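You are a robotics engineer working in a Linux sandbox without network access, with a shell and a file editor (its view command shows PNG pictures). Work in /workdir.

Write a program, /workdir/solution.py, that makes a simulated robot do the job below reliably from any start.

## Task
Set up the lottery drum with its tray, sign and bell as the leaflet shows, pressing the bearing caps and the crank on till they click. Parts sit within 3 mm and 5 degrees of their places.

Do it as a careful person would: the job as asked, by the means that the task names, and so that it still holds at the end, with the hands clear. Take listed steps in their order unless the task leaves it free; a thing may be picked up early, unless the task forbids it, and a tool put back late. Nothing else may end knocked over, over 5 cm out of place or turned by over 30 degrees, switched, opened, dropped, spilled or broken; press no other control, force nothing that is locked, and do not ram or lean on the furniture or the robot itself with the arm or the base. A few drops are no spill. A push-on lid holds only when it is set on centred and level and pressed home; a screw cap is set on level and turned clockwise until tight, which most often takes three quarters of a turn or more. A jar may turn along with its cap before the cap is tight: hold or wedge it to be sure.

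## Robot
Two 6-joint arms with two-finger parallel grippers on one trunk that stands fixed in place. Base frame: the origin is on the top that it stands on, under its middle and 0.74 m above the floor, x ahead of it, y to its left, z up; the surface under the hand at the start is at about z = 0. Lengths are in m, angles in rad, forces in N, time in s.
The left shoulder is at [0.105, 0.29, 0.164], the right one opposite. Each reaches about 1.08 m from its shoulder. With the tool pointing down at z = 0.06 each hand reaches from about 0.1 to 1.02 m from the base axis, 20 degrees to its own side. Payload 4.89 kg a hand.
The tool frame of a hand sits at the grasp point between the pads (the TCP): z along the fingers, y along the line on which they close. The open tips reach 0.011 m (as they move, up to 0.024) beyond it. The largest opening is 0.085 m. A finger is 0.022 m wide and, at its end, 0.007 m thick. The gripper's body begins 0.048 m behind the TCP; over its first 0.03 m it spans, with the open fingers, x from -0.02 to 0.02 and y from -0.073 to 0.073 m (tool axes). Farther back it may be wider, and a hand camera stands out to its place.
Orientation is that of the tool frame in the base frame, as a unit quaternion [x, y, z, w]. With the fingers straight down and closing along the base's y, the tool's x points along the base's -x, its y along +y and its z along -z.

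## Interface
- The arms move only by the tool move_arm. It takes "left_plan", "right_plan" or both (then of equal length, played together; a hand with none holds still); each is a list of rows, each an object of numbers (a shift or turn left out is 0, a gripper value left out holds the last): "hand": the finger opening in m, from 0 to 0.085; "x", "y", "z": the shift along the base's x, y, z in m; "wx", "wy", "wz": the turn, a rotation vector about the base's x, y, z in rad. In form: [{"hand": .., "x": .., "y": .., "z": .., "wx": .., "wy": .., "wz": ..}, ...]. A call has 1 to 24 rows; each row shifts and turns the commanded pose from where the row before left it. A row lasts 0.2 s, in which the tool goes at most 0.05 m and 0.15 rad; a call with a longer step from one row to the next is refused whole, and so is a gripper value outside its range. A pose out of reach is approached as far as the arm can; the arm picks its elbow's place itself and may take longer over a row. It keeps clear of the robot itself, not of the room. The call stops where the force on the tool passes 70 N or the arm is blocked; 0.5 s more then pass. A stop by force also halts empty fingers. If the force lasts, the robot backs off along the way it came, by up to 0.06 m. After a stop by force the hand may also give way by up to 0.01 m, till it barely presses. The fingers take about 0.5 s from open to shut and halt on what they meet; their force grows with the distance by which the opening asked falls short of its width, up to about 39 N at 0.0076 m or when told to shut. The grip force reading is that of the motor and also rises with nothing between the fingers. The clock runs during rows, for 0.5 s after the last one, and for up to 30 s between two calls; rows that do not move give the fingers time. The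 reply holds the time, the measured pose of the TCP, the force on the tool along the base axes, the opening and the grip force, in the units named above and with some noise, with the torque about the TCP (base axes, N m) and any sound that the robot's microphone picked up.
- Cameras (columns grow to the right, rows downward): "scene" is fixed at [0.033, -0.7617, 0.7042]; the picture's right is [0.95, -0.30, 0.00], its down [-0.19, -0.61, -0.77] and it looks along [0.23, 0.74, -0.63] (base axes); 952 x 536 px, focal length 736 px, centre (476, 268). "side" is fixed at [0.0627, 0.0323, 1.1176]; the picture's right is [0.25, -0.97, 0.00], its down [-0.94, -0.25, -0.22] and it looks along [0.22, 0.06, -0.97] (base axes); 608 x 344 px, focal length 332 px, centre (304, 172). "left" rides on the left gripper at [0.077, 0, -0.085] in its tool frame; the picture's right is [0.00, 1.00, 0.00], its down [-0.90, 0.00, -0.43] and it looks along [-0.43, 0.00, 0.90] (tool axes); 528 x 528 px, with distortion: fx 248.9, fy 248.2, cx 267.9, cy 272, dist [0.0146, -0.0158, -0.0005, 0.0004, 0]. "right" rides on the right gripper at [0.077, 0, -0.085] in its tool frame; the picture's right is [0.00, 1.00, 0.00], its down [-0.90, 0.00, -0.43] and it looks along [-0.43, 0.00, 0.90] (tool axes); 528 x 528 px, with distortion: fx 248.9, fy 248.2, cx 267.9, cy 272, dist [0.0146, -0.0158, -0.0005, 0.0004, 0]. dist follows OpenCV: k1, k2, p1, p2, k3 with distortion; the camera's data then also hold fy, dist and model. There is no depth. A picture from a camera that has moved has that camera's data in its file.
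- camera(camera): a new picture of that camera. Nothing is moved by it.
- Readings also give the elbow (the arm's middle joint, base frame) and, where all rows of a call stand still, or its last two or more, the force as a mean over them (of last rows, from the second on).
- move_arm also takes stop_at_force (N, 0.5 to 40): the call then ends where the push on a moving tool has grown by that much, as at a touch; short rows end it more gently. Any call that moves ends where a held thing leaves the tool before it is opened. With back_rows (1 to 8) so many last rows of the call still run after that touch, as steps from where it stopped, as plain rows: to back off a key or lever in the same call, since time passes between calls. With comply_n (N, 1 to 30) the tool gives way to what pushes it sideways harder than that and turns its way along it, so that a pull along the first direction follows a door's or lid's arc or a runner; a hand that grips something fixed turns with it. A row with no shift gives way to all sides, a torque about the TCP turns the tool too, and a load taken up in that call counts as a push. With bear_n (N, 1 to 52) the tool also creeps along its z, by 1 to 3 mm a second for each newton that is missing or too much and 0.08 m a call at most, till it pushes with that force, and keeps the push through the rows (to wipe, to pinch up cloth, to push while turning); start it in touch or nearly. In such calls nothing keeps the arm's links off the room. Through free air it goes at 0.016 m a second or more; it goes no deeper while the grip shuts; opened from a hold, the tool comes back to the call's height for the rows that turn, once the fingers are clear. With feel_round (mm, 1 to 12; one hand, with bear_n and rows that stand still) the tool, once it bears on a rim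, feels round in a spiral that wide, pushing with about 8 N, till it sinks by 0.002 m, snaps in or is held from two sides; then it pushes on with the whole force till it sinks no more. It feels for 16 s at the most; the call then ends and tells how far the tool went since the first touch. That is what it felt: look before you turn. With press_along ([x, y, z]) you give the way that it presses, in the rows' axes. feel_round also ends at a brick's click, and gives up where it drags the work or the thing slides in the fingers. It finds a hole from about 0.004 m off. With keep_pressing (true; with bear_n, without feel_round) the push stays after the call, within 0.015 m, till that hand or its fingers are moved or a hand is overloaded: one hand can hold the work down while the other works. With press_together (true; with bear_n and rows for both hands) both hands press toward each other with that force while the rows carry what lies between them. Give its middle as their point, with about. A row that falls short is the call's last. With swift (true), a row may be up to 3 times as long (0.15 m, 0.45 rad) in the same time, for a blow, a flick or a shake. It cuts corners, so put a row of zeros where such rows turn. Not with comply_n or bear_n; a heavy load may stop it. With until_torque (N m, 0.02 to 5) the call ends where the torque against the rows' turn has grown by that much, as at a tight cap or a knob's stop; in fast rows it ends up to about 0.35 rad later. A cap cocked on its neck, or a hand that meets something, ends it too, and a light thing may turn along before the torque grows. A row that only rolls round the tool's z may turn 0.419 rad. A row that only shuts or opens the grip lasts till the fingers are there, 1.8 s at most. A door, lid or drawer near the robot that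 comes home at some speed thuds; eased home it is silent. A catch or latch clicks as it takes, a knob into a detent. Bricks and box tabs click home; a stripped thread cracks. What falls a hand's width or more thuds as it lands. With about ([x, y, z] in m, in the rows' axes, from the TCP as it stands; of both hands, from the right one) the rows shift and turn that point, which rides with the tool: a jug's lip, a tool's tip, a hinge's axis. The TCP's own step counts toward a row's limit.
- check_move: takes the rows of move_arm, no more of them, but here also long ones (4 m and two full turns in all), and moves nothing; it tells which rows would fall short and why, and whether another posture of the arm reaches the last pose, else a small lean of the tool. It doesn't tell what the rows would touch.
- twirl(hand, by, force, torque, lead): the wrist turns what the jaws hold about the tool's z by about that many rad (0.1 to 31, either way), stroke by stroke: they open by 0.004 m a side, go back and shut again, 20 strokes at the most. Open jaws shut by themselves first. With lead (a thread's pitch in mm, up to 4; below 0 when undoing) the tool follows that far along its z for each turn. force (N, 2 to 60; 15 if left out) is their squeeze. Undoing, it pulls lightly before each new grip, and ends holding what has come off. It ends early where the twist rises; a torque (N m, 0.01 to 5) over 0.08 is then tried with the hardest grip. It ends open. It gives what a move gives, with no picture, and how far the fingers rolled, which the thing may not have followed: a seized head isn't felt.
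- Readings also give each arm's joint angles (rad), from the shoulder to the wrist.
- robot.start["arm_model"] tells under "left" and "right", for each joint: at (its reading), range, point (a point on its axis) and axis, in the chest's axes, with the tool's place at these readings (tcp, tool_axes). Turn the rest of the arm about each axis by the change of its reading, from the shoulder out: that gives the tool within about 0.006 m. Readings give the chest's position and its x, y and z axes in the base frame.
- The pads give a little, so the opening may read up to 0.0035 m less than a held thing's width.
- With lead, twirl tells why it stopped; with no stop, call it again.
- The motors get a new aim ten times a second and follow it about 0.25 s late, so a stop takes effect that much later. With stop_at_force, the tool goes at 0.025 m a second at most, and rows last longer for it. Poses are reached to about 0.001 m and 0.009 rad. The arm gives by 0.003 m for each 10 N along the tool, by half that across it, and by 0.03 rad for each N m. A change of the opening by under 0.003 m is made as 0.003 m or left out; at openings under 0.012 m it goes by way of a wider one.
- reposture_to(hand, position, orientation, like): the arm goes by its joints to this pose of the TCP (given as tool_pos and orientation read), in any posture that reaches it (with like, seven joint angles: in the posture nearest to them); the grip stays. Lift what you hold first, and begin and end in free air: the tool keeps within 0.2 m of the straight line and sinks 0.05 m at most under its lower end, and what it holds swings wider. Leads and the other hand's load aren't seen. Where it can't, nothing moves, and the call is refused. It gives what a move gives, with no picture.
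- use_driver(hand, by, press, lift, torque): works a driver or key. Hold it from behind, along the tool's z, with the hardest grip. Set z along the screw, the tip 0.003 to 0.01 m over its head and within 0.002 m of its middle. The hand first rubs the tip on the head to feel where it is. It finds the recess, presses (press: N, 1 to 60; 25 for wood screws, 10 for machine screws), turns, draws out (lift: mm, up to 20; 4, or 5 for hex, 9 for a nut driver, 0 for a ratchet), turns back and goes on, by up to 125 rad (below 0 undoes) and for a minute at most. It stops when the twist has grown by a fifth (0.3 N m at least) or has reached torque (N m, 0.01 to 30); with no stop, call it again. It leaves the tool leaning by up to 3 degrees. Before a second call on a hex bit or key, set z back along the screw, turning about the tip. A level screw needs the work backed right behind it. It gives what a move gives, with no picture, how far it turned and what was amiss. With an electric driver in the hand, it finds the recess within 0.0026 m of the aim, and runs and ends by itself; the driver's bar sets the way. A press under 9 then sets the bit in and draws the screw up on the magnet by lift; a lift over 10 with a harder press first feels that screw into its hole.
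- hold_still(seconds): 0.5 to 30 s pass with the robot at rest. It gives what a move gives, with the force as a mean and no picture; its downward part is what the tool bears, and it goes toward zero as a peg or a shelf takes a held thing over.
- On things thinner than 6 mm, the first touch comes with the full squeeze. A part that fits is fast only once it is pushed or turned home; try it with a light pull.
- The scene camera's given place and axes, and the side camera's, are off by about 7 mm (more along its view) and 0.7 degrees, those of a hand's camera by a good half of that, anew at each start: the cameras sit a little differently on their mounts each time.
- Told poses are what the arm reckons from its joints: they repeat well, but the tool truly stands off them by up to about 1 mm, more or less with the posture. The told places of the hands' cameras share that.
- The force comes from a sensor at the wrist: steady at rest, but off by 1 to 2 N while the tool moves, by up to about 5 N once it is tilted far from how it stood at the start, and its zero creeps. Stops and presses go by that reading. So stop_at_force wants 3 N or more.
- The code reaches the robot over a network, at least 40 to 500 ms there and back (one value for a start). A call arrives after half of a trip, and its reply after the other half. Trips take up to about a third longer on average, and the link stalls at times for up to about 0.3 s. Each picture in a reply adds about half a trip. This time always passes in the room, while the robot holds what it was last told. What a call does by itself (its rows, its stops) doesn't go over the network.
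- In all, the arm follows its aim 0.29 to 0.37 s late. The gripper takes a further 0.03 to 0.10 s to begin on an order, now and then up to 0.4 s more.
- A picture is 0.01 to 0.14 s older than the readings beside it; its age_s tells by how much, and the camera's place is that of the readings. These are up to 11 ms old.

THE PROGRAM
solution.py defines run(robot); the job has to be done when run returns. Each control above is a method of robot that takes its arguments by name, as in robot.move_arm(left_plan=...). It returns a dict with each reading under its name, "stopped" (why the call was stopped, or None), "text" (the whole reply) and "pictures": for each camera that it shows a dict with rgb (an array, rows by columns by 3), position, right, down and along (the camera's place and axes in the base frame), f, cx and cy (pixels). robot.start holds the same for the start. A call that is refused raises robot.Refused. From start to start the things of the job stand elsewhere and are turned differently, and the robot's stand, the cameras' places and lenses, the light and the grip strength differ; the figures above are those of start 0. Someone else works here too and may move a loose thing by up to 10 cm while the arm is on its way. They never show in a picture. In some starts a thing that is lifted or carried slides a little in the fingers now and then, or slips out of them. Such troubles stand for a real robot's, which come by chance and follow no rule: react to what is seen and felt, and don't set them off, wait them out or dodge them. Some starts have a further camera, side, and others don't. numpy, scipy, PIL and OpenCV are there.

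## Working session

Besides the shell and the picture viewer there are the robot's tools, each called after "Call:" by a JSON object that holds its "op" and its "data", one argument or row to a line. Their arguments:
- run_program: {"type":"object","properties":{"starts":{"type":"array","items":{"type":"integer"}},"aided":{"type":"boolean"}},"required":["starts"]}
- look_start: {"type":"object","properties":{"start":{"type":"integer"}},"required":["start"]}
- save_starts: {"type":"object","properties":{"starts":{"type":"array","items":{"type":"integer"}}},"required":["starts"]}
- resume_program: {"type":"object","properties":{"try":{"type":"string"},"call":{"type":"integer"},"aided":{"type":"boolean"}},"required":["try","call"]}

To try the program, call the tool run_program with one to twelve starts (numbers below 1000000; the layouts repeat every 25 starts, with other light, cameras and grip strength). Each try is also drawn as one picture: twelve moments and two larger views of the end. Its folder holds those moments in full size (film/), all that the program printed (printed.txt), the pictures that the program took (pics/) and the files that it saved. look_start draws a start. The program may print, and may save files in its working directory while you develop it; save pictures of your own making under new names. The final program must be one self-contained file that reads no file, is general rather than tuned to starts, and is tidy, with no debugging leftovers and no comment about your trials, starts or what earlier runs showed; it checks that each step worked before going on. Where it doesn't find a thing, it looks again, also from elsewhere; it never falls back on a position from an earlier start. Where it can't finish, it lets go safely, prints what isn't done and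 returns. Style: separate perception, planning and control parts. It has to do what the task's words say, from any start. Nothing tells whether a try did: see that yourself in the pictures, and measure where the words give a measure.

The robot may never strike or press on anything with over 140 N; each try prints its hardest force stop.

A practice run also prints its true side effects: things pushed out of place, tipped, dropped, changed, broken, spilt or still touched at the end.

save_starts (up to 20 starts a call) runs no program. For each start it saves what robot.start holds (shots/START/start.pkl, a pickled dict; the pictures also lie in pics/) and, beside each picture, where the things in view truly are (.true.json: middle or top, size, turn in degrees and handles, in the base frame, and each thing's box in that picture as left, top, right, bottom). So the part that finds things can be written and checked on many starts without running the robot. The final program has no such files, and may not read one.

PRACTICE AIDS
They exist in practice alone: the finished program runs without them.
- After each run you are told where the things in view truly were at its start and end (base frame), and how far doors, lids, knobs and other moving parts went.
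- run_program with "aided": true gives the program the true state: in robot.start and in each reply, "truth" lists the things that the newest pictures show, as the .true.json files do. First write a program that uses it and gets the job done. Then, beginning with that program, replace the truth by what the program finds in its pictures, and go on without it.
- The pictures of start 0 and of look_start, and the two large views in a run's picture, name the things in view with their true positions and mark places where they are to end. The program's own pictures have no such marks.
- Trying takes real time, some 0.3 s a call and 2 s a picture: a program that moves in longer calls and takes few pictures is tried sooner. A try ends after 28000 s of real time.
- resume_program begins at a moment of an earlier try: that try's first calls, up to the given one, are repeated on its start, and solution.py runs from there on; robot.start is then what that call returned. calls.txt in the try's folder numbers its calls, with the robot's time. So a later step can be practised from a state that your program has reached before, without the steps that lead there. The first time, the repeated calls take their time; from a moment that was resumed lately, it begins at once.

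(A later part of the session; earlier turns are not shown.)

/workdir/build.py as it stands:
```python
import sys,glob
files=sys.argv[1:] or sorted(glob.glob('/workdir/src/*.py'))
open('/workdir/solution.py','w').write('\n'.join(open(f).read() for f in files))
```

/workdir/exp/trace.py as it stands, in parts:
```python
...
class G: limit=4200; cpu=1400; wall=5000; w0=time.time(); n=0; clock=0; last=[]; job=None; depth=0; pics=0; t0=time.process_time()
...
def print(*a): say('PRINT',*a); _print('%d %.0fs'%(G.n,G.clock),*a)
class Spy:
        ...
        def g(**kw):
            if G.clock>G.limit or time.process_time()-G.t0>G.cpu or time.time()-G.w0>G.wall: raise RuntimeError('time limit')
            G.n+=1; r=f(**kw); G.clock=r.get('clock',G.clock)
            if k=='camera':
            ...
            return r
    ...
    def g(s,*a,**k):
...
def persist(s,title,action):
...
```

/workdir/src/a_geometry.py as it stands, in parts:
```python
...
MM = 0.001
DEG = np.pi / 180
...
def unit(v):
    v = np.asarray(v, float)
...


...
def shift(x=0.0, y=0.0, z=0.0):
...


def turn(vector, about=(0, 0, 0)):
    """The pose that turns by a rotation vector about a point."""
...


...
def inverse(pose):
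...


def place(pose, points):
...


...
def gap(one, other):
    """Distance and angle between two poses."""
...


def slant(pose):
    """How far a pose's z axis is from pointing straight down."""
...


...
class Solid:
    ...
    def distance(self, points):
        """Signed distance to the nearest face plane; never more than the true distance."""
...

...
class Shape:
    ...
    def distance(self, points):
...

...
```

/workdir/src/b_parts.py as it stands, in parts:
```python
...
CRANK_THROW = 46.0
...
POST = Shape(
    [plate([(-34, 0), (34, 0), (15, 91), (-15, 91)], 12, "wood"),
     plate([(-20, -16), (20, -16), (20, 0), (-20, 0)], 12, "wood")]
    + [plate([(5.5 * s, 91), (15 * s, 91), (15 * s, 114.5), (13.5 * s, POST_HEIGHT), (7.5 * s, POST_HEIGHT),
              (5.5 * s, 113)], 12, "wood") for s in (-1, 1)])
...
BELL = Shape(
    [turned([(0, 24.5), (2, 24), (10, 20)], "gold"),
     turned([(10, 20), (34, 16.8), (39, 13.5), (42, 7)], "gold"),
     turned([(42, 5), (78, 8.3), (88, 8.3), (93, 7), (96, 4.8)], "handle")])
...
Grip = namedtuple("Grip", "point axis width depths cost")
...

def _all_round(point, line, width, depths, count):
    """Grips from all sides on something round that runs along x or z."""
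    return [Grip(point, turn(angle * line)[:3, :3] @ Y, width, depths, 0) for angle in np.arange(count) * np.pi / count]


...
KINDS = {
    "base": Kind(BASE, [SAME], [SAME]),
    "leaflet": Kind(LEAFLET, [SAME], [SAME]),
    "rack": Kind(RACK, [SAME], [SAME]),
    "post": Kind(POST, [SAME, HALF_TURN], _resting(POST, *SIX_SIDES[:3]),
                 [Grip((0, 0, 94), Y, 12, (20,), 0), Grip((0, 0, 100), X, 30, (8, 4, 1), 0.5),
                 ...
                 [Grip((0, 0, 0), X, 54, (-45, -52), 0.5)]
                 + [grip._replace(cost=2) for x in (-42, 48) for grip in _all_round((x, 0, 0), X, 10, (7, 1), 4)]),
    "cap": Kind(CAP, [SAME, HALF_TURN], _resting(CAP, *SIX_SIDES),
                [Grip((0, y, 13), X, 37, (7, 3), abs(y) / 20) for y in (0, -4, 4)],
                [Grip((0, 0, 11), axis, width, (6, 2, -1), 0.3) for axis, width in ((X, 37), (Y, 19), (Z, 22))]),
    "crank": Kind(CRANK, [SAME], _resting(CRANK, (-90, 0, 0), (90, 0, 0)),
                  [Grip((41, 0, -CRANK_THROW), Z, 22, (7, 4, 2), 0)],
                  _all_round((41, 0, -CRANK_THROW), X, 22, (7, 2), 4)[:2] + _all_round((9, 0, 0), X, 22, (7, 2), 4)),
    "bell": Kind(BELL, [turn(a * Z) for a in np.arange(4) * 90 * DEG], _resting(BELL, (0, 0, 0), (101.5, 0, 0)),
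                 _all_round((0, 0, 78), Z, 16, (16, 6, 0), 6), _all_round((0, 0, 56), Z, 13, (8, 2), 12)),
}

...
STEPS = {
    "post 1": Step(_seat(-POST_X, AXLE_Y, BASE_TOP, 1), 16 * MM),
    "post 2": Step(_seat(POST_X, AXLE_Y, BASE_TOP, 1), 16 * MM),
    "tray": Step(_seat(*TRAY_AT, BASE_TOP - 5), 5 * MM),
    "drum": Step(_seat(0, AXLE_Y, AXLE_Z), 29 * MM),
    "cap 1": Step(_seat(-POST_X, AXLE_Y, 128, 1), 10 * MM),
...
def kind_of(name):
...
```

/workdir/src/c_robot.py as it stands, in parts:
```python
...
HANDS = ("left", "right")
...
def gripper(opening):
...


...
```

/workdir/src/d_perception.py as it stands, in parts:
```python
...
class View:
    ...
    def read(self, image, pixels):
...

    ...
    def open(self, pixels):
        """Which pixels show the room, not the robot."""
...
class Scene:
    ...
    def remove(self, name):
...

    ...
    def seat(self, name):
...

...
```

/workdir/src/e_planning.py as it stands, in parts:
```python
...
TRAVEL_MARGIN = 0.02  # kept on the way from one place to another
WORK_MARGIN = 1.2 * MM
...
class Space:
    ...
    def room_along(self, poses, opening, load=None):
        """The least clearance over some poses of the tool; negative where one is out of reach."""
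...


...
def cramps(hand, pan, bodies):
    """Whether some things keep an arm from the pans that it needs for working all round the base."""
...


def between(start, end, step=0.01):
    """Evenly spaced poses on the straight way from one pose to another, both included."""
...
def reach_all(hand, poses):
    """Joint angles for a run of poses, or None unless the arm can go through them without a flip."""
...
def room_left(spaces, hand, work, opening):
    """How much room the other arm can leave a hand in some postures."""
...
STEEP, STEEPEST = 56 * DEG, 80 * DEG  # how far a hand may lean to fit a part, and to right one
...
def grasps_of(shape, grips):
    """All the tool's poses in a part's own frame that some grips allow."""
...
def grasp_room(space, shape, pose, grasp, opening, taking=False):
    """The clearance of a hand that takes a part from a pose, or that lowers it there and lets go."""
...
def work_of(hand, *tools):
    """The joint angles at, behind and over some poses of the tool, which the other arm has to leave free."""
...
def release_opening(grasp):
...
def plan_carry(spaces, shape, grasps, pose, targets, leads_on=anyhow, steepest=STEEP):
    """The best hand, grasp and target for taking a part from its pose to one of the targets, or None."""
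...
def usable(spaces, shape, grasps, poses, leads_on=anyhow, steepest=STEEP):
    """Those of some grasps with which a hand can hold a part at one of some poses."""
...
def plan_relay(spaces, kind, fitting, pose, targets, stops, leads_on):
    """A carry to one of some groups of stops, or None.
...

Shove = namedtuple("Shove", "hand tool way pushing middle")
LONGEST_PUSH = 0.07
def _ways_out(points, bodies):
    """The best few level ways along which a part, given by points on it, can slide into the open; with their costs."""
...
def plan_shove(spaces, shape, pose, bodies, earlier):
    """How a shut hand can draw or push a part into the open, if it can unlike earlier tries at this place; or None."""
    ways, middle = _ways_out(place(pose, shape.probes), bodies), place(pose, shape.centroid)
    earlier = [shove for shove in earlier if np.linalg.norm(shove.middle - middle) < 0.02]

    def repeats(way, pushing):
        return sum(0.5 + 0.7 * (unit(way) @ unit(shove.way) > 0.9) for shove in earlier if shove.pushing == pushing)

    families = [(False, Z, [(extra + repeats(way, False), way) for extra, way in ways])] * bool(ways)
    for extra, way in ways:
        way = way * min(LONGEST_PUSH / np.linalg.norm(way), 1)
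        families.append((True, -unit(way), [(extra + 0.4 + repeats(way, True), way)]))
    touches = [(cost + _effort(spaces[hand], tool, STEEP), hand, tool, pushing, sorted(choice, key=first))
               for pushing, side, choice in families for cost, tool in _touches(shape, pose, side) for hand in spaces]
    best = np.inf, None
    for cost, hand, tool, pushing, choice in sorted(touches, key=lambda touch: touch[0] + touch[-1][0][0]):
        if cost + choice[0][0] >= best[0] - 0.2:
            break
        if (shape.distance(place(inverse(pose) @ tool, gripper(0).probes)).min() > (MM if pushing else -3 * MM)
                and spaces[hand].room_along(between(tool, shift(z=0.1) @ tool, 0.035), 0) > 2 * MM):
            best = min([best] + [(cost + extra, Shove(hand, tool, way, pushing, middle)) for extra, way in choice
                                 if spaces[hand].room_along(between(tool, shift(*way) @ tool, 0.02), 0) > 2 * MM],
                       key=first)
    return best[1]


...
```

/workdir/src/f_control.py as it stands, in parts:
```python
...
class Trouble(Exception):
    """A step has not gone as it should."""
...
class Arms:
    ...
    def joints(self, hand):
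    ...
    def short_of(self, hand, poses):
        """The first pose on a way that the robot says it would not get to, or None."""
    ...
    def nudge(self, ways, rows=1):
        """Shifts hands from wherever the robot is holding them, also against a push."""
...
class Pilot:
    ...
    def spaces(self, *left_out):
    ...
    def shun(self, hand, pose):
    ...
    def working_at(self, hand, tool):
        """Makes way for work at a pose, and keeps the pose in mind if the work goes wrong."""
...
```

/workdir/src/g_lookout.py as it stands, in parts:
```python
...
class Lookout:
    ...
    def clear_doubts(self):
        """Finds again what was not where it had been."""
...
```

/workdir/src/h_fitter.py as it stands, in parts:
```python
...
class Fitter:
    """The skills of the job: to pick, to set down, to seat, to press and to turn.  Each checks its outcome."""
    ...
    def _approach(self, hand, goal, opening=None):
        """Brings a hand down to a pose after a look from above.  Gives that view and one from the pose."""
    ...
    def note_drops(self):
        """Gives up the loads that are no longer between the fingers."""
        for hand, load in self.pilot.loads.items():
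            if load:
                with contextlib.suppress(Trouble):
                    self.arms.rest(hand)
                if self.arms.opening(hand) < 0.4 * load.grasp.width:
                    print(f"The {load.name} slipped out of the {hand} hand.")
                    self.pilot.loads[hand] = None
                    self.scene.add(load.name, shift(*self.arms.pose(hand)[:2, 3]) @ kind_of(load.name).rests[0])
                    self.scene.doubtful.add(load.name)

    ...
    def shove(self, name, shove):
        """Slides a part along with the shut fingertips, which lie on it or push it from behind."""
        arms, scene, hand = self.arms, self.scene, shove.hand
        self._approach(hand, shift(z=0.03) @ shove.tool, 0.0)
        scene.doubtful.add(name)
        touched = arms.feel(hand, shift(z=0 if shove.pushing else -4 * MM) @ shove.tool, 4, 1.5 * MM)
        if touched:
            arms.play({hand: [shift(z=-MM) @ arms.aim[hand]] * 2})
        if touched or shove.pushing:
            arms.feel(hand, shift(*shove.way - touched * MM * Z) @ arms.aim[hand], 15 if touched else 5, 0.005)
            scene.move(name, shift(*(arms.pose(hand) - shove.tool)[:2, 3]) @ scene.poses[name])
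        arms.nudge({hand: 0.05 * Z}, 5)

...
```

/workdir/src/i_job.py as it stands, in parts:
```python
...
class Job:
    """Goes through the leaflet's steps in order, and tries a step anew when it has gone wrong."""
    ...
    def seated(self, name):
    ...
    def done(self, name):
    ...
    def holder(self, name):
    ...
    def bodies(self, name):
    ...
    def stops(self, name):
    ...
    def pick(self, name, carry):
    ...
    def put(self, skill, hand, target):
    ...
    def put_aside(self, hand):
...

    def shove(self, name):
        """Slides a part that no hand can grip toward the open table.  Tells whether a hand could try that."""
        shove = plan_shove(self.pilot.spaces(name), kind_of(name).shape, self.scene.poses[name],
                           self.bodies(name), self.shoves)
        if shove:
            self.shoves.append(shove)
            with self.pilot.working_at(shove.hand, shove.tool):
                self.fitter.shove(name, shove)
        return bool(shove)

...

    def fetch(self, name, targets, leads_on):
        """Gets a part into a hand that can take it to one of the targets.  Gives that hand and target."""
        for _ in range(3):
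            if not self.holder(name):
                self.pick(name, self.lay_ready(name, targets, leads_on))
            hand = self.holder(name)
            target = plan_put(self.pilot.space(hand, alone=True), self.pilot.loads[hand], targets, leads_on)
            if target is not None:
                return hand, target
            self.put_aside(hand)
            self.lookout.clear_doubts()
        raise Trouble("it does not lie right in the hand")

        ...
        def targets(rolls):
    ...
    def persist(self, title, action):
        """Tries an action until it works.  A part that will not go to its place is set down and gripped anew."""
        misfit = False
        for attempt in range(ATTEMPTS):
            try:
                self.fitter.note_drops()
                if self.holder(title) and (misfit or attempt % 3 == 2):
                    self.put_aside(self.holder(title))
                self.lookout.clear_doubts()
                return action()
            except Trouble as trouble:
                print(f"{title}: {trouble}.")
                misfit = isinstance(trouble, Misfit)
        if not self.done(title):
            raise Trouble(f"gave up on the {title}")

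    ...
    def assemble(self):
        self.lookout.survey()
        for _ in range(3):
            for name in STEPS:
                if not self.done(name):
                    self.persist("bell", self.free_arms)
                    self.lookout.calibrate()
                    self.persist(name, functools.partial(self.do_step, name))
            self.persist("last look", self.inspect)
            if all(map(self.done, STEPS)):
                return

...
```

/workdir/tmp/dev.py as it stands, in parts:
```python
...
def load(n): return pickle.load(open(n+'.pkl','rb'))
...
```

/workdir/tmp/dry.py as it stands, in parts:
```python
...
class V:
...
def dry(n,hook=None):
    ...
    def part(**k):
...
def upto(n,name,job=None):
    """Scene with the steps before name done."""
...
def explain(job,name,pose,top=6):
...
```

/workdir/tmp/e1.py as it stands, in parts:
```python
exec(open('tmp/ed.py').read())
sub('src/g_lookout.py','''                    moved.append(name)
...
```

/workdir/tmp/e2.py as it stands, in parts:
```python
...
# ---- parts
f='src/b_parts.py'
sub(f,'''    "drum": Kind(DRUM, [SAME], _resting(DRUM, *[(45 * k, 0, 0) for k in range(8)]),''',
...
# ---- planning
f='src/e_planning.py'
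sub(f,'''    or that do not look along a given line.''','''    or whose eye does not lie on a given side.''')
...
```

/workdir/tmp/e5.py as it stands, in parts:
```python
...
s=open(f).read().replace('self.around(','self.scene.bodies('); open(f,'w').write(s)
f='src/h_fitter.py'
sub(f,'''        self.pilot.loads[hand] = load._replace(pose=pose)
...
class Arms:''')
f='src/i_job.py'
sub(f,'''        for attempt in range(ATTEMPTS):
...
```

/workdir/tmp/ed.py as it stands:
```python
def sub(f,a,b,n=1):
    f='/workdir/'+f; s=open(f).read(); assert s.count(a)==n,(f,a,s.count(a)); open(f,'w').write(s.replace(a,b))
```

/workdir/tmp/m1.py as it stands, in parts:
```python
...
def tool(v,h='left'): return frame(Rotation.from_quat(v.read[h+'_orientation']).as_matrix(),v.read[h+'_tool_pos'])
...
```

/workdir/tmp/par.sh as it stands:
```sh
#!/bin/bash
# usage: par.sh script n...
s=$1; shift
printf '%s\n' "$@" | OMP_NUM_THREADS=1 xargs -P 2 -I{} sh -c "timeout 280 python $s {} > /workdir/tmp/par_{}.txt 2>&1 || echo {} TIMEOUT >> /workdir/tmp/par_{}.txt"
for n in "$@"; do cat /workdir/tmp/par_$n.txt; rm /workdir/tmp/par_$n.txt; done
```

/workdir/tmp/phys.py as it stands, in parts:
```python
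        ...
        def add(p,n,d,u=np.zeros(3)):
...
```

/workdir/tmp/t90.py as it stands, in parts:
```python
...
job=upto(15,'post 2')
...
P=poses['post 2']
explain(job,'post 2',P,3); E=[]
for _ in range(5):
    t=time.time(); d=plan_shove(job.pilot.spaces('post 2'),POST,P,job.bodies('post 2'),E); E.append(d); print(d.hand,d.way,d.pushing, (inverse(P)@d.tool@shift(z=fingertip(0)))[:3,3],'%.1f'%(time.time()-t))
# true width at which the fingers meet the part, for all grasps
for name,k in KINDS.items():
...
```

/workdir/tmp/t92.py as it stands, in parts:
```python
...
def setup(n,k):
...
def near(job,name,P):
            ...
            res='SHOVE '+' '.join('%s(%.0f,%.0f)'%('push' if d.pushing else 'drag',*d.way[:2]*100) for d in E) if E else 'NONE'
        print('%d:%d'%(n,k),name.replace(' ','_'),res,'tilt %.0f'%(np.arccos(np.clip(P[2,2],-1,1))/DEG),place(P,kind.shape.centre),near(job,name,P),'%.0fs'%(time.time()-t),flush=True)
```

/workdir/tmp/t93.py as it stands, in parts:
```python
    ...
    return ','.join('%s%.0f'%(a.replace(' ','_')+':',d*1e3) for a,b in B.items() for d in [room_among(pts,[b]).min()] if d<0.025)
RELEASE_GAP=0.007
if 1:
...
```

```bash
cd /workdir && python - <<'EOF'
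exec(open('tmp/ed.py').read())
sub('src/b_parts.py','''                [Grip((0, 0, 11), axis, width, (6, 2, -1), 0.3) for axis, width in ((X, 37), (Y, 19), (Z, 22))]),''','''                [Grip((0, 0, 11), axis, width, (6, 2, -1), 0.3) for axis, width in ((X, 37), (Y, 19), (Z, 22))]
                + [Grip((x, 0, 11), axis, width, (4,), 1.5) for axis, width in ((Y, 19), (Z, 22)) for x in (-16, 16)]),''')
sub('src/b_parts.py','''                  _all_round((41, 0, -CRANK_THROW), X, 22, (7, 2), 4)[:2] + _all_round((9, 0, 0), X, 22, (7, 2), 4)),''','''                  _all_round((41, 0, -CRANK_THROW), X, 22, (7, 2), 4) + _all_round((9, 0, 0), X, 22, (7, 2), 4)
                  + [Grip((12, 0, 0), X, 24, (7, 2), 0.8), Grip((37, 0, -CRANK_THROW), X, 38, (6, 2), 0.8)]),''')
sub('src/b_parts.py','''                 _all_round((0, 0, 78), Z, 16, (16, 6, 0), 6), _all_round((0, 0, 56), Z, 13, (8, 2), 12)),''','''                 _all_round((0, 0, 78), Z, 16, (16, 6, 0), 6),
                 _all_round((0, 0, 56), Z, 13, (8, 2), 12) + _all_round((0, 0, 28), Z, 38, (5,), 12, 1.5)),''')
sub('src/b_parts.py','''def _all_round(point, line, width, depths, count):
    """Grips from all sides on something round that runs along x or z."""
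    return [Grip(point, turn(angle * line)[:3, :3] @ Y, width, depths, 0) for angle in np.arange(count) * np.pi / count]''','''def _all_round(point, line, width, depths, count, cost=0):
    """Grips from all sides on something round that runs along x or z."""
    return [Grip(point, turn(k * np.pi / count * line)[:3, 1], width, depths, cost) for k in range(count)]''')
sub('src/b_parts.py','''                 + [grip._replace(cost=2) for x in (-42, 48) for grip in _all_round((x, 0, 0), X, 10, (7, 1), 4)]),''','''                 + [grip for x in (-42, 48) for grip in _all_round((x, 0, 0), X, 10, (7, 1), 4, 2)]),''')
sub('src/h_fitter.py','''        self._approach(hand, shift(z=0.03) @ shove.tool, 0.0)
        scene.doubtful.add(name)
''','''        self._approach(hand, shift(z=0.03) @ shove.tool, 0.0)
        if (barred := arms.short_of(hand, between(shove.tool, shift(*shove.way) @ shove.tool))) is not None:
            self.pilot.shun(hand, barred)
            raise Trouble(f"the {hand} hand has no room to slide it")
        scene.doubtful.add(name)
''')
EOF
sed -i 's/^RELEASE_GAP=0.007//' tmp/t93.py; tmp/par.sh tmp/t93.py $(cat tmp/hard.txt) | sort -k3,3 | cut -c1-100
```

```text
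10:26 crank NONE tilt 90 [ 0.35 -0.08  0.03] base:-0,tray:6 2s
11:21 cap_2 NONE tilt 90 [0.38 0.11 0.03] base:-0,tray:-0 2s
11:35 bell NONE tilt 101 [ 0.49 -0.07  0.02] leaflet:9,base:4 7s
12:26 crank NONE tilt 88 [ 0.3  -0.    0.03] base:-1,post_1:8,tray:7 2s
17:34 bell NONE tilt 101 [0.41 0.09 0.02] base:-0,sign:15 6s
18:31 sign NONE tilt 90 [0.47 0.12 0.01] leaflet:22,base:14,rack:5 2s
18:35 bell NONE tilt 92 [ 0.33 -0.02  0.04] base:0,post_1:1,sign:14,drum:9,tray:1 8s
19:23 cap_2 NONE tilt 180 [ 0.25 -0.    0.03] base:-0,post_2:11,drum:19,tray:18 3s
1:11 tray NONE tilt 88 [ 0.27 -0.01  0.05] base:0,post_1:15,post_2:10 0s
20:19 cap_1 NONE tilt 90 [0.38 0.23 0.03] base:-0,post_1:19,tray:4 2s
20:31 sign NONE tilt 81 [0.4  0.23 0.03] base:1,post_1:10,drum:25,tray:1 2s
22:10 tray NONE tilt 95 [0.41 0.03 0.05] base:-0,post_2:0 1s
22:21 cap_2 NONE tilt 0 [0.38 0.12 0.01] base:0,rack:20 2s
2:19 cap_1 NONE tilt 90 [0.43 0.04 0.01] base:1 3s
2:6 post_2 NONE tilt 96 [0.43 0.2  0.02] leaflet:11,base:1,rack:11 2s
3:18 cap_1 NONE tilt 90 [ 0.3  -0.    0.03] base:-0,post_1:24,tray:9 2s
4:35 bell NONE tilt 100 [ 0.35 -0.01  0.04] base:-0,post_1:0,drum:2,tray:5 7s
7:2 post_1 NONE tilt 90 [0.29 0.28 0.01] post_2:12,sign:21,rack:0 2s
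10:18 cap_1 grasp tilt 0 [0.17 0.09 0.01] base:2 1s
17:27 crank grasp tilt 90 [ 0.38 -0.19  0.01] base:9 1s
20:26 crank grasp tilt 88 [0.25 0.03 0.01] base:20 1s
21:11 post_2 grasp tilt 77 [ 0.25 -0.04  0.04] base:-0,post_1:-0 1s
21:31 crank grasp tilt 61 [0.43 0.15 0.02] leaflet:7,sign:19,rack:0 1s
5:27 crank grasp tilt 90 [ 0.29 -0.1   0.01]  1s
7:26 crank grasp tilt 61 [ 0.26 -0.13  0.02] base:0 1s
9:25 crank grasp tilt 90 [ 0.32 -0.16  0.01] base:-0,tray:22 1s
9:7 post_2 grasp tilt 90 [ 0.18 -0.04  0.03] base:-0,post_1:10 1s
```

```bash
cd /workdir && python - <<'EOF'
exec(open('tmp/ed.py').read())
sub('src/b_parts.py','''                 _all_round((0, 0, 78), Z, 16, (16, 6, 0), 6),
                 _all_round((0, 0, 56), Z, 13, (8, 2), 12) + _all_round((0, 0, 28), Z, 38, (5,), 12, 1.5)),''','''                 _all_round((0, 0, 78), Z, 16, (16, 6, 0), 6), _all_round((0, 0, 56), Z, 13, (8, 2), 12)),''')
sub('src/e_planning.py','''        if (shape.distance(place(inverse(pose) @ tool, gripper(0).probes)).min() > (MM if pushing else -3 * MM)
                and spaces[hand].room_along(between(tool, shift(z=0.1) @ tool, 0.035), 0) > 2 * MM):
            best = min([best] + [(cost + extra, Shove(hand, tool, way, pushing, middle)) for extra, way in choice
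                                 if spaces[hand].room_along(between(tool, shift(*way) @ tool, 0.02), 0) > 2 * MM],
                       key=first)
''','''        if (shape.distance(place(inverse(pose) @ tool, gripper(0).probes)).min() < (MM if pushing else -3 * MM)
                or spaces[hand].room_along(between(tool, shift(z=0.1) @ tool, 0.035), 0) < 2 * MM):
            continue
        for extra, way in choice:
            poses = between(tool, shift(*way) @ tool, 0.02)
            if cost + extra < best[0] and spaces[hand].room_along(poses, 0) > 2 * MM:
                tight = 2 * max(1 - room_left(spaces, hand, reach_all(hand, poses), 0) / TRAVEL_MARGIN, 0)
                best = min(best, (cost + extra + tight, Shove(hand, tool, way, pushing, middle)), key=first)
''')
s=open('tmp/t90.py').read(); s=s[:s.index('# true width')].replace("explain(job,'post 2',P,3); ","").replace("'%.1f'%(time.time()-t))","'%.1f'%(time.time()-t),d.tool[:3,2],room_left(job.pilot.spaces('post 2'),d.hand,reach_all(d.hand,between(d.tool,shift(*d.way)@d.tool)),0))"); open('tmp/t90.py','w').write(s)
EOF
python tmp/t90.py
```

```text
right [-0.08  -0.139  0.   ] False [0.002 0.006 0.058] 3.8 [-0.211  0.366 -0.906] 0.02139707728822976
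right [ 0.121 -0.07   0.   ] False [0.002 0.006 0.058] 6.1 [-0.211  0.366 -0.906] 0.021267507170016436
right [ 0.06  -0.104  0.   ] False [0.002 0.006 0.058] 9.1 [-0.211  0.366 -0.906] 0.021267507170016436
right [-0.018 -0.068  0.   ] True [-0.033 -0.009  0.089] 10.9 [-0.366  0.211 -0.906] 0.006313131601850319
right [-0.   -0.13  0.  ] False [0.002 0.006 0.058] 6.7 [-0.211  0.366 -0.906] 0.021267507170016436
```

```bash
cd /workdir && cat > exp/r165.py <<'EOF'
RESUME='/workdir/tmp/ck165.pkl'
G.limit=900
RELEASE_GAP=0.006
def _asm(s): s.persist('post 2',functools.partial(s.do_step,'post 2'))
Job.assemble=_asm
EOF
python build.py src/*.py exp/trace.py exp/r165.py
```

```text
(no output)
```

Call:
{"op": "resume_program", "data": {
  "try": "031_start165",
  "call": 202,
  "aided": true
}}

```text
start 165: the program ran to its end; ended at 902 s after 156 calls; force stops 0; side effects: lottery post is still touched; picture: runs/034_start165/film.png
truly, at the start (base frame, m): lottery drum base middle [0.305, 0.108, 0.016], turned -159.0 degrees; drum post middle [0.24, 0.342, 0.074], turned -2.0 degrees; drum post middle [0.237, 0.287, 0.074], turned -2.0 degrees; lottery drum middle [0.398, -0.178, 0.069], turned 93.0 degrees; ball tray middle [0.118, -0.01, 0.01], turned 9.0 degrees; hand bell middle [0.24, -0.267, 0.048], turned 140.0 degrees; prize sign middle [0.242, 0.397, 0.06], turned -2.0 degrees; bearing cap middle [0.013, 0.286, 0.011], turned 127.0 degrees; bearing cap middle [0.064, 0.073, 0.011], turned -80.0 degrees; drum crank middle [0.154, -0.128, 0.011], turned -140.0 degrees; lottery drum leaflet middle [0.558, 0.123, 0.133], turned -80.0 degrees; post rack middle [0.24, 0.342, 0.012], turned -92.0 degrees
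truly, at the end (base frame, m): lottery drum base middle [0.305, 0.108, 0.016], turned -159.0 degrees; drum post middle [0.186, 0.381, 0.057], turned 56.0 degrees; drum post middle [0.354, 0.09, 0.072], turned -69.0 degrees; lottery drum middle [0.398, -0.178, 0.069], turned 93.0 degrees; ball tray middle [0.118, -0.01, 0.01], turned 9.0 degrees; hand bell middle [0.24, -0.267, 0.048], turned 140.0 degrees; prize sign middle [0.242, 0.402, 0.06], turned -2.0 degrees; bearing cap middle [0.013, 0.286, 0.011], turned 127.0 degrees; bearing cap middle [0.064, 0.073, 0.011], turned -80.0 degrees; drum crank middle [0.154, -0.128, 0.011], turned -140.0 degrees; post rack middle [0.24, 0.343, 0.012], turned -92.0 degrees; lottery drum leaflet middle [0.558, 0.123, 0.133], turned -80.0 degrees
291 721s post 2: the right hand has no room to slide it.
358 902s time limit
358 902s END 358 calls 902s cpu 128 pics 30
```

```bash
cd /workdir; grep -v "looked at\|search \|way up\|_closer" runs/034_start165/trace.txt | cut -c1-170 | head -60
```

```text
 202    0s == checkpoint before post 2 cpu 0 pics 0
 202    0s   plan_relay None 1.0s
 202    0s   plan_shove ('right', array([-0.08, -0.14,  0.  ]), False) 4.0s
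 202    0s shove post 2
 209  491s    > {'stop_at_force': 4} stopped: stopped in row 22 (right hand): force [-0.8 -1.3  0.3]
 213  502s find post 2
 228  528s    closer 0.81 [0.22 0.36 0.03] -124deg
 228  528s   plan_relay None 0.9s
 228  528s   plan_shove ('right', array([ 0.11, -0.07,  0.  ]), False) 6.1s
 228  528s shove post 2
 236  565s    > {'stop_at_force': 4} stopped: stopped in row 23 (right hand): force [-0.7 -1.3  0. ]
 240  575s find post 2
 257  607s    closer 0.79 [0.22 0.36 0.03] -124deg
 257  607s   plan_relay None 0.9s
 257  607s   plan_shove ('right', array([ 0.06, -0.1 ,  0.  ]), False) 8.7s
 257  607s shove post 2
 264  642s    > {'stop_at_force': 4} stopped: stopped in row 22 (right hand): force [-0.3 -1.8 -0.3]
 268  652s find post 2
 283  678s    closer 0.78 [0.22 0.36 0.04] -123deg
 283  678s   plan_relay None 0.9s
 283  678s   plan_shove ('right', array([-0.02, -0.07,  0.  ]), True) 12.4s
 285  710s shove post 2
 291  721s  shun right [0.18 0.43 0.09] -30deg
 291  721s  ! shove: the right hand has no room to slide it
 291  721s PRINT post 2: the right hand has no room to slide it.
 291  721s   plan_relay None 0.9s
 291  721s   plan_shove ('right', array([-0.  , -0.13,  0.  ]), False) 6.8s
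 294  738s shove post 2
 301  754s    > {'stop_at_force': 4} stopped: stopped in row 22 (right hand): force [ 0.5 -2.1  0.5]
 305  764s find post 2
 330  816s    closer 0.76 [0.22 0.36 0.04] -123deg
 330  816s   plan_relay None 0.8s
 330  816s   plan_shove ('right', array([-0.08, -0.14,  0.  ]), False) 12.3s
 330  816s shove post 2
 337  855s    > {'stop_at_force': 4} stopped: stopped in row 23 (right hand): force [ 0.3 -1.3  0.9]
 341  866s find post 2
 358  902s PRINT time limit
 358  902s PRINT END 358 calls 902s cpu 128 pics 30
```

```bash
cd /workdir && cat > tmp/t94.py <<'EOF'
exec(open('/workdir/tmp/dry.py').read())
np.set_printoptions(precision=3,suppress=True,linewidth=220)
poses,holders=pickle.load(open('tmp/s165.pkl','rb'))
job=upto(15,'post 2')
for n,p in poses.items(): job.scene.add(n,p,holders[n])
P=poses['post 2']; sp=job.pilot.spaces('post 2'); kind=KINDS['post']
for RELEASE_GAP in (0.011,0.008,0.006):
  for z,w in ((72,41),(78,38.5),(84,36),(90,33.5)):
    for dy in (0,-4,4,-8,8):
      G=grasps_of(POST,[Grip((0,0,z),turn(dy*2*DEG*Z)[:3,0],w,(4,1,-2),1.4)])
      R=[(grasp_room(sp['right'],POST,P,g,release_opening(g),True),g) for g in G if slant(P@g.tool)<STEEPEST]
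      R=[(round(r*1e3,1),round(1e3*room_left(sp,'right',work_of('right',P@g.tool),release_opening(g)))) for r,g in R if r>WORK_MARGIN]
      if R: print(RELEASE_GAP,z,dy,R)
EOF
python tmp/t94.py
```

```text
0.011 78 0 [(np.float64(1.3), 5)]
0.011 78 4 [(np.float64(2.5), 5), (np.float64(1.5), 7)]
0.011 78 8 [(np.float64(1.2), 8), (np.float64(1.4), 9), (np.float64(1.2), -1), (np.float64(1.4), 4)]
```

```bash
cd /workdir && python - <<'EOF'
exec(open('tmp/ed.py').read())
s=open('src/i_job.py').read()
a=s.index('    def shove('); b=s.index('    def fetch(')
s=s[:a]+'''    def relay(self, name, fitting, targets, leads_on):
        """Takes a part to a free place from which it can go on to a target.  Tells whether a hand could."""
        relay = plan_relay(self.pilot.spaces(name), kind_of(name), fitting, self.scene.poses[name], targets,
                           self.stops(name), leads_on)
        if relay:
            self.pick(name, relay)
            self.put(self.fitter.set_down, relay.hand, relay.target)
        return bool(relay)

    def move_away(self, name):
        kind = kind_of(name)
        return self.relay(name, grasps_of(kind.shape, kind.grips), list(self.scene.seat(name) @ kind.twins), anyhow)

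    def free_arms(self):
        """Sets the bell elsewhere if it stands where a shoulder has to swing for the work."""
        pose = self.scene.poses.get("bell")
        if pose is not None and any(cramps(hand, self.arms.joints(hand)[0], [(BELL, pose)]) for hand in HANDS):
            self.move_away("bell")

    def hindering(self, name):
        """The parts, not yet fitted, that keep the fingers from a part."""
        kind, poses = kind_of(name), self.scene.poses
        grasps = grasps_of(kind.shape, [*kind.grips, *kind.spares])

        def choice(*left_out):
            return len(usable(self.pilot.spaces(*left_out), kind.shape, grasps, [poses[name]], anyhow, STEEPEST))

        return [other for other in STEPS if other in poses and not self.seated(other)
                and 0 < gap(poses[name], poses[other])[0] < 0.2 and choice(name, other) > choice(name)]

    def free_part(self, name):
        """Slides a part that no hand can grip into the open; if it stays put, takes a neighbour away instead.

        Tells whether there was anything to try.
        """
        shape, pose = kind_of(name).shape, self.scene.poses[name]
        earlier = [shove for start, shove in self.shoves if np.linalg.norm(start - place(pose, shape.centre)) < 0.02]
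        shove = plan_shove(self.pilot.spaces(name), shape, pose, self.bodies(name), earlier)
        if (not shove or len(earlier) > 1) and any(map(self.move_away, self.hindering(name))):
            return True
        if shove:
            self.shoves.append((place(pose, shape.centre), shove))
            with self.pilot.working_at(shove.hand, shove.tool):
                self.fitter.shove(name, shove)
        return bool(shove)

    def lay_ready(self, name, targets, leads_on):
        """Gives a carry of a part to one of the targets.  Where there is none, the part is first moved elsewhere."""
        scene, kind = self.scene, kind_of(name)
        fitting = grasps_of(kind.shape, kind.grips)
        for _ in range(5):
            spaces = self.pilot.spaces(name)
            if carry := plan_carry(spaces, kind.shape, fitting, scene.poses[name], targets, leads_on):
                return carry
            if not (fitting := usable(spaces, kind.shape, fitting, targets, leads_on)):
                scene.doubtful.add("base")
                raise Trouble("no hand has room at its place")
            if not self.relay(name, fitting, targets, leads_on) and (scene.holders[name] or not self.free_part(name)):
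                break
            self.lookout.clear_doubts()
        scene.doubtful.add(name)
        self.pilot.leeway += 0.03
        raise Trouble("no hand can take it to its place")

'''+s[b:]
open('src/i_job.py','w').write(s)
sub('src/i_job.py','''                if self.holder(title) and (misfit or attempt % 3 == 2):
                    self.put_aside(self.holder(title))
''','''                for hand, load in self.pilot.loads.items():
                    if load and (load.name != title or misfit or attempt % 3 == 2):
                        self.put_aside(hand)
''')
sub('src/i_job.py','''self.persist("bell", self.free_arms)''','''self.persist("room for the arms", self.free_arms)''')
sub('src/e_planning.py','''    """How a shut hand can draw or push a part into the open, if it can unlike earlier tries at this place; or None."""
    ways, middle = _ways_out(place(pose, shape.probes), bodies), place(pose, shape.centroid)
    earlier = [shove for shove in earlier if np.linalg.norm(shove.middle - middle) < 0.02]

    def repeats(way, pushing):
        return sum(0.5 + 0.7 * (unit(way) @ unit(shove.way) > 0.9) for shove in earlier if shove.pushing == pushing)

''','''    """A way for a shut hand to draw or push a part into the open, best unlike some earlier ones; or None."""
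    def repeats(way, pushing):
        return sum(0.5 + 0.7 * (unit(way) @ unit(shove.way) > 0.9) for shove in earlier if shove.pushing == pushing)

    ways = _ways_out(place(pose, shape.probes), bodies)
''')
sub('src/e_planning.py','Shove(hand, tool, way, pushing, middle)','Shove(hand, tool, way, pushing)')
sub('src/e_planning.py','"hand tool way pushing middle"','"hand tool way pushing"')
EOF
cat > tmp/t94.py <<'EOF'
exec(open('/workdir/tmp/dry.py').read())
poses,holders=pickle.load(open('tmp/s165.pkl','rb'))
job=upto(15,'post 2')
for n,p in poses.items(): job.scene.add(n,p,holders[n])
job.arms.nudge({hand: (0.45 - job.arms.aim[hand][2, 3]) * Z for hand in HANDS}, 8)
def sh(s,name,d): LOGS.append('shove')
Fitter.shove=sh
try: job.persist('post 2',functools.partial(job.do_step,'post 2'))
finally: print(LOGS)
EOF
python tmp/t94.py; grep -n "class Scene" -A95 src/d_perception.py
```

```text
post 2: no hand can take it to its place.
post 2: no hand can take it to its place.
['shove', 'shove', 'sign:l/6/15-15°/0.9', 'shove', 'shove', 'shove', 'shove', 'shove', 'shove', 'shove']
589:class Scene:
590-    """Where the things stand.  A part that sits on another moves with it."""
591-
592-    def __init__(self):
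593-        self.poses, self.holders, self.walls = {}, {}, []
594-        self.doubtful = set()
595-
596-    def add(self, name, pose, holder=None):
597-        self.poses[name], self.holders[name] = pose, holder
598-
599-    def remove(self, name):
600-        del self.poses[name], self.holders[name]
601-
602-    def group(self, name):
603-        return [name] + [part for other, holder in self.holders.items() if holder == name for part in self.group(other)]
604-
605-    def move(self, name, pose):
606-        change = pose @ inverse(self.poses[name])
607-        for other in self.group(name):
608-            self.poses[other] = change @ self.poses[other]
609-
610-    def whole(self, name):
611-        """The shape of a thing together with all that sits on it."""
612-        group, into = self.group(name), inverse(self.poses[name])
613-        parts = [(kind_of(part).shape, into @ self.poses[part]) for part in group]
614-        return joined(*parts) if group[1:] else kind_of(name).shape
615-
616-    def floor(self, points):
617-        """The height of what lies under some points: the table, the base or the rack."""
618-        height = 0 * points[..., 0]
619-        for name in {"base", "rack"} & set(self.poses):
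620-            size = KINDS[name].shape.solids[0].corners.max(axis=0)
621-            height[np.all(np.abs(place(inverse(self.poses[name]), points)[..., :2]) < size[:2], axis=-1)] = size[2]
622-        return height
623-
624-    def bodies(self, *left_out):
625-        return [(kind_of(name).shape, pose) for name, pose in self.poses.items() if name not in left_out]
626-
627-    def seat(self, name):
628-        return self.poses["base"] @ STEPS[name].seat
629-
630-    def sits(self, name, pose):
631-        """Whether a part at a pose is down in its seat."""
632-        relative, axis = inverse(self.seat(name)) @ pose, 0 if name in ("drum", "crank") else 2
633-        return np.linalg.norm(relative[:3, 3]) < 3.5 * MM and relative[axis, axis] > np.cos(4.2 * DEG)
634-
635-    def niches(self, name):
636-        """The free places in the rack and on the base into which a part may have fallen."""
637-        alike = [other for other in STEPS if kind_of(other) is kind_of(name)]
638-        poses = [self.seat(other) for other in alike]
639-        poses += [self.poses["rack"] @ RACK_PLACES[other] for other in alike if other in RACK_PLACES]
640-        return [pose for pose in poses
641-                if all(gap(pose, self.poses[other])[0] > 0.01 for other in set(alike) & set(self.poses) - {name})]
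642-
643-    def centre(self, name):
644-        """Puts a part that has been seen in its seat exactly there; drum and crank keep their turn about the axle."""
645-        self.move(name, self.seat(name) @ turn((name in ("drum", "crank")) * self.roll_of(name) * X))
646-
647-    def roll_of(self, name):
648-        """How far the drum or the crank is turned about the axle from where the leaflet shows it."""
649-        relative = inverse(self.seat(name)) @ self.poses[name]
650-        return np.arctan2(relative[2, 1], relative[1, 1])Traceback (most recent call last):
  File "/workdir/tmp/t94.py", line 8, in <module>
    try: job.persist('post 2',functools.partial(job.do_step,'post 2'))
         ~~~~~~~~~~~^^^^^^^^^^^^^^^^^^^^^^^^^^^^^^^^^^^^^^^^^^^^^^^^^^
  File "i_job", line 199, in persist
Trouble: gave up on the post 2
```

```bash
cd /workdir && cat > tmp/t95.py <<'EOF'
exec(open('/workdir/tmp/dry.py').read())
poses,holders=pickle.load(open('tmp/s165.pkl','rb'))
job=upto(15,'post 2')
for n,p in poses.items(): job.scene.add(n,p,holders[n])
job.scene.remove('sign'); P=poses['post 2']; name='post 2'; kind=KINDS['post']; sp=job.pilot.spaces(name)
explain(job,name,P,5)
every=grasps_of(POST,[*kind.grips,*kind.spares]); taking=usable(sp,POST,every,[P],anyhow,STEEPEST)
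for g in taking: print(g.width,g.tool[:3,2].round(2),round(slant(P@g.tool)/DEG),end='; ')
targets=list(job.scene.seat(name)@kind.twins); fitting=usable(sp,POST,grasps_of(POST,kind.grips),targets); print(len(fitting),{(g.width,*g.tool[:3,2].round(2)) for g in fitting})
for st in job.stops(name):
    print(st[0][:2,3].round(2),[(round(s[2,2]),int(plan_carry(sp,POST,taking,P,[s],anyhow,STEEPEST) is not None),int(plan_carry(sp,POST,fitting,s,targets) is not None)) for s in st])
EOF
python tmp/t95.py 2>&1 | sed 's/np.float64//g' | cut -c1-1500
```

```text
  left 110 reachable, 23 free; pans [-1.4   3.14]
     room 21 w51 slant 57 z [-0.7  0.5 -0.5] x [-0.5  0.3  0.8] {'self': 21} {'rack3': 23} other 22
     room 19 w51 slant 57 z [-0.7  0.5 -0.5] x [-0.5  0.3  0.8] {'self': 19} {'rack3': 22} other 21
     room 15 w51 slant 57 z [-0.7  0.5 -0.5] x [ 0.5 -0.3 -0.8] {'self': 21, 'rack3': 15} {'rack3': 15} other 24
     room 14 w51 slant 42 z [-0.6  0.4 -0.7] x [ 0.6 -0.4 -0.7] {'self': 14} {'rack3': 25} other 16
     room 14 w51 slant 42 z [-0.6  0.4 -0.7] x [-0.6  0.4  0.7] {'self': 14} {'rack3': 25} other 16
  right 177 reachable, 32 free; pans [-3.14  3.14]
     room 26 w51 slant 27 z [-0.4  0.3 -0.9] x [ 0.7 -0.5 -0.5] {'rack3': 26, 'otherarm': 28} {'rack3': 28, 'otherarm': 29} other 29
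     room 23 w51 slant 42 z [-0.6  0.4 -0.7] x [-0.6  0.4  0.7] {'rack3': 23, 'otherarm': 30} {'rack3': 25} other 31
     room 23 w51 slant 42 z [-0.6  0.4 -0.7] x [ 0.6 -0.4 -0.7] {'rack3': 23, 'otherarm': 30} {'rack3': 25} other 31
     room 23 w51 slant 27 z [-0.4  0.3 -0.9] x [ 0.7 -0.5 -0.5] {'rack3': 23, 'otherarm': 27} {'rack3': 25, 'otherarm': 28} other 28
     room 21 w51 slant 42 z [-0.6  0.4 -0.7] x [ 0.6 -0.4 -0.7] {'rack3': 21, 'otherarm': 28} {'rack3': 23, 'otherarm': 29} other 29
0.067 [ 0.   -0.87  0.5 ] 57; 0.067 [ 0.   -0.97  0.26] 42; 0.067 [ 0.   -0.97  0.26] 42; 0.067 [ 0.   -0.97  0.26] 42; 0.067 [ 0.   -0.97  0.26] 42; 0.067 [ 0. -1.  0.] 27; 0.067 [ 0. -1.  0.] 27; 0.067 [ 0. -1.  0.] 27; 0.067 [ 0. -1.  0.] 27; 0.067 [ 0.   -0.97 -0.26] 12; 0.067 [ 0.   -0.97 -0.26] 12; 0.067 [ 0.   -0.97 -0.26] 12; 0.067 [ 0.   -0.97 -0.26] 12; 0.067 [ 0.   -0.87 -0.5 ] 3; 0.067 [ 0.   -0.87 -0.5 ] 3; 0.051000000000000004 [ 0.   -0.87  0.5 ] 57; 0.051000000000000004 [ 0.   -0.87  0.5 ] 57; 0.051000000000000004 [ 0.   -0.87  0.5 ] 57; 0.051000000000000004 [ 0.   -0.87  0.5 ] 57; 0.051000000000000004 [ 0.   -0.97  0.26] 42; 0.051000000000000004 [ 0.   -0.97  0.26] 42; 0.051000000000000004 [ 0.   -0.97  0.26] 42; 0.051000000000000004 [ 0.   -0.97  0.26] 42; 0.051000000000000004 [ 0. -1.  0.] 27; 0.051000000000000004 [ 0. -1.  0.] 27; 0.051000000000000004 [ 0. -1.  0.] 27; 0.051000000000000004 [ 0. -1.  0.] 27; 0.051000000000000004 [ 0.   -0.97 -0.26] 12; 0.051000000000000004 [ 0.   -0.97 -0.26] 12; 0.041 [ 0.   -0.87  0.5 ] 57; 0.041 [ 0.   -0.87  0.5 ] 57; 0.041 [ 0.   -0.87  0.5 ] 57; 0.041 [ 0.   -0.87  0.5 ] 57; 0.041 [ 0.   -0.97  0.26] 42; 0.041 [ 0.   -0.97  0.26] 42; 0.041 [ 0.   -0.97  0.26] 42; 0.041 [ 0.   -0.97  0.26] 42; 0.041 [ 0. -1.  0.] 27; 0.041 [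 0. -1.  0.] 27; 84 {(0.012, (-0.26), (0.0), (-0.97)), (0.012, (-0.5), (0.0), (-0.87)), (0.012, (-0.71), (0.0), (-0.71)), (0.03, (0.0), (-0.26), (-0.97)), (0.012, (0.5), (0.0), (-0.87)), (0.03, (0.0)
[0.39 0.43] [(1, 0, 1), (1, 0, 1), (1, 0, 1), (1, 0, 1), (1, 0, 1), (1, 0, 1), (1, 0, 1), (1, 0, 1), (0, 1, 0), (0, 1, 0), (0, 1, 0), (0, 1, 0), (0, 1, 0), (0, 1, 0), (0, 1, 0), (0, 1, 0), (0, 0, 0), (0, 0, 0), (0, 0, 0), (0, 0, 0), (0, 0, 0), (0, 0, 0), (0, 0, 0), (0, 0, 0)]
```

```bash
cd /workdir && cat > tmp/t96.py <<'EOF'
exec(open('/workdir/tmp/t92.py').read())
import signal
def boom(*a): raise RuntimeError
signal.signal(signal.SIGALRM,boom)
for a in sys.argv[1:]:
    n,_,only=a.partition(':'); n=int(n)
    for k in map(int,only.split(',')) if only else range(36):
        job,name,P=setup(n,k); t=time.time(); o=io.StringIO(); nr=near(job,name,P); signal.alarm(200)
        with contextlib.redirect_stdout(o), contextlib.suppress(Trouble,RuntimeError): job.persist(name,functools.partial(job.do_step,name))
        signal.alarm(0)
        print('%d:%d'%(n,k),name.replace(' ','_'),'OK  ' if job.done(name) else 'FAIL','tilt %.0f'%(np.arccos(np.clip(P[2,2],-1,1))/DEG),place(P,kind_of(name).shape.centre),nr,'%.0fs'%(time.time()-t),*[l.partition(':')[2] if l.startswith(name) else l for l in LOGS],o.getvalue().replace('\n',' ')[:110],flush=True)
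EOF
cat > tmp/parl.sh <<'EOF'
#!/bin/bash
# usage: parl.sh out script n...
o=$1; s=$2; shift; shift; : > $o
printf '%s\n' "$@" | OMP_NUM_THREADS=1 xargs -P 2 -I{} sh -c "python $s {} >> $o 2>&1"
EOF
chmod +x tmp/parl.sh; rm -rf tmp/frozen; mkdir tmp/frozen; tmp/parl.sh tmp/full0.txt tmp/t96.py $(seq 0 23); awk '{print $2,$3}' tmp/full0.txt | sed 's/_[12]//' | sort | uniq -c
```

```text
Still running in the background as job /tmp/bash_jobs.1000/07be07645446 (pid 14955).
```

```bash
cd /workdir; wc -l tmp/full0.txt; grep -v " OK " tmp/full0.txt | cut -c1-260; grep " OK " tmp/full0.txt | grep "drag\|push\|\. *$" | cut -c1-230
```

```text
337 tmp/full0.txt
1:23 cap_2 FAIL tilt 180 [0.37 0.02 0.03] base:-0,post_2:10,drum:14,tray:3 200s drag[ 7 11] drag[-4  2] cap 2: there is no free way for the left hand. 
1:11 tray OK   tilt 88 [ 0.27 -0.01  0.05] base:0,post_1:15,post_2:10 28s drag[-12   3] l/70/0-0°/0.7 l/70/30-60°/4.0 l/50/0-0°/1.0 
2:6 post_2 OK   tilt 96 [0.43 0.2  0.02] leaflet:11,base:1,rack:11 36s push[ 3 -2] drag[-2  2] drag[ 2 -3] push[ 3 -2] drag[  0 -19] r/51/15-75°/5.4 r/12/0-0°/0.6 post 2: no hand can take it to its place. 
2:19 cap_1 OK   tilt 90 [0.43 0.04 0.01] base:1 13s drag[ 4 -4] l/37/0-0°/0.5 r/37/45-45°/2.7 
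2:35 bell OK   tilt 101 [0.25 0.23 0.02] base:7 31s drag[0 4] r/13/26-75°/3.0 r/16/0-0°/0.2 
3:18 cap_1 OK   tilt 90 [ 0.3  -0.    0.03] base:-0,post_1:24,tray:9 13s drag[13 -8] r/37/0-0°/0.5 r/37/45-45°/2.8 
4:27 crank OK   tilt 101 [0.34 0.11 0.03] base:-0 40s drag[ 8 14] roll -81 r/22/0-9°/0.9 roll -0 
4:35 bell OK   tilt 100 [ 0.35 -0.01  0.04] base:-0,post_1:0,drum:2,tray:5 64s push[0 7] drag[-3  2] push[4 6] r/13/39-75°/3.3 r/16/0-0°/0.3 
5:33 bell OK   tilt 101 [0.07 0.07 0.02] mast:6 35s drag[22 -6] r/13/41-60°/2.7 r/16/0-0°/0.3 
7:2 post_1 OK   tilt 90 [0.29 0.28 0.01] post_2:12,sign:21,rack:0 7s drag[-2 -2] r/41/15-75°/4.9 r/12/0-0°/0.2 
9:6 post_2 OK   tilt 99 [ 0.21 -0.04  0.05] base:-0,post_1:0 9s drag[18 -5] l/30/45-45°/4.8 
7:28 sign OK   tilt 105 [0.33 0.42 0.02] rack:1 70s l/50/15-0°/2.4 r/50/15-75°/4.7 r/50/15-75°/4.6 r/6/0-0°/0.2 sign: there is no free way for the right hand. 
```

```bash
cd /workdir && sleep 500; wc -l tmp/full0.txt; grep -v " OK " tmp/full0.txt | cut -c1-260; tail -n +338 tmp/full0.txt | grep " OK " | grep "\. *$" | cut -c1-230
```

```text
806 tmp/full0.txt
1:23 cap_2 FAIL tilt 180 [0.37 0.02 0.03] base:-0,post_2:10,drum:14,tray:3 200s drag[ 7 11] drag[-4  2] cap 2: there is no free way for the left hand. 
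19:18 cap_1 FAIL tilt 180 [0.46 0.01 0.01] base:15 200s drag[ 1 -3] 
7:30 sign OK   tilt 91 [0.32 0.17 0.03] base:-0,rack:-0 55s l/50/1-0°/1.9 r/50/15-75°/4.7 r/50/15-75°/4.6 r/6/0-0°/0.2 sign: there is no free way for the right hand. 
10:34 bell OK   tilt 100 [ 0.08 -0.11  0.02]  92s push[ 1 -3] push[3 0] drag[ 3 -2] drag[ 3 -1] r/13/30-75°/4.0 r/16/0-0°/0.2 bell: no hand can take it to its place. 
14:15 drum OK   tilt 118 [ 0.36 -0.05  0.07] base:1,post_1:20,post_2:1,tray:2 16s l/54/66-30°/4.2 drum: there is no free way for the left hand. 
13:35 bell OK   tilt 101 [0.13 0.01 0.02]  181s drag[ 3 -3] push[ 1 -3] push[ 1 -3] push[-1 -3] drag[1 3] drag[ 1 -3] push[ 1 -3] r/13/30-75°/3.5 r/16/0-0°/0.1 bell: no hand can take it to its place. 
```

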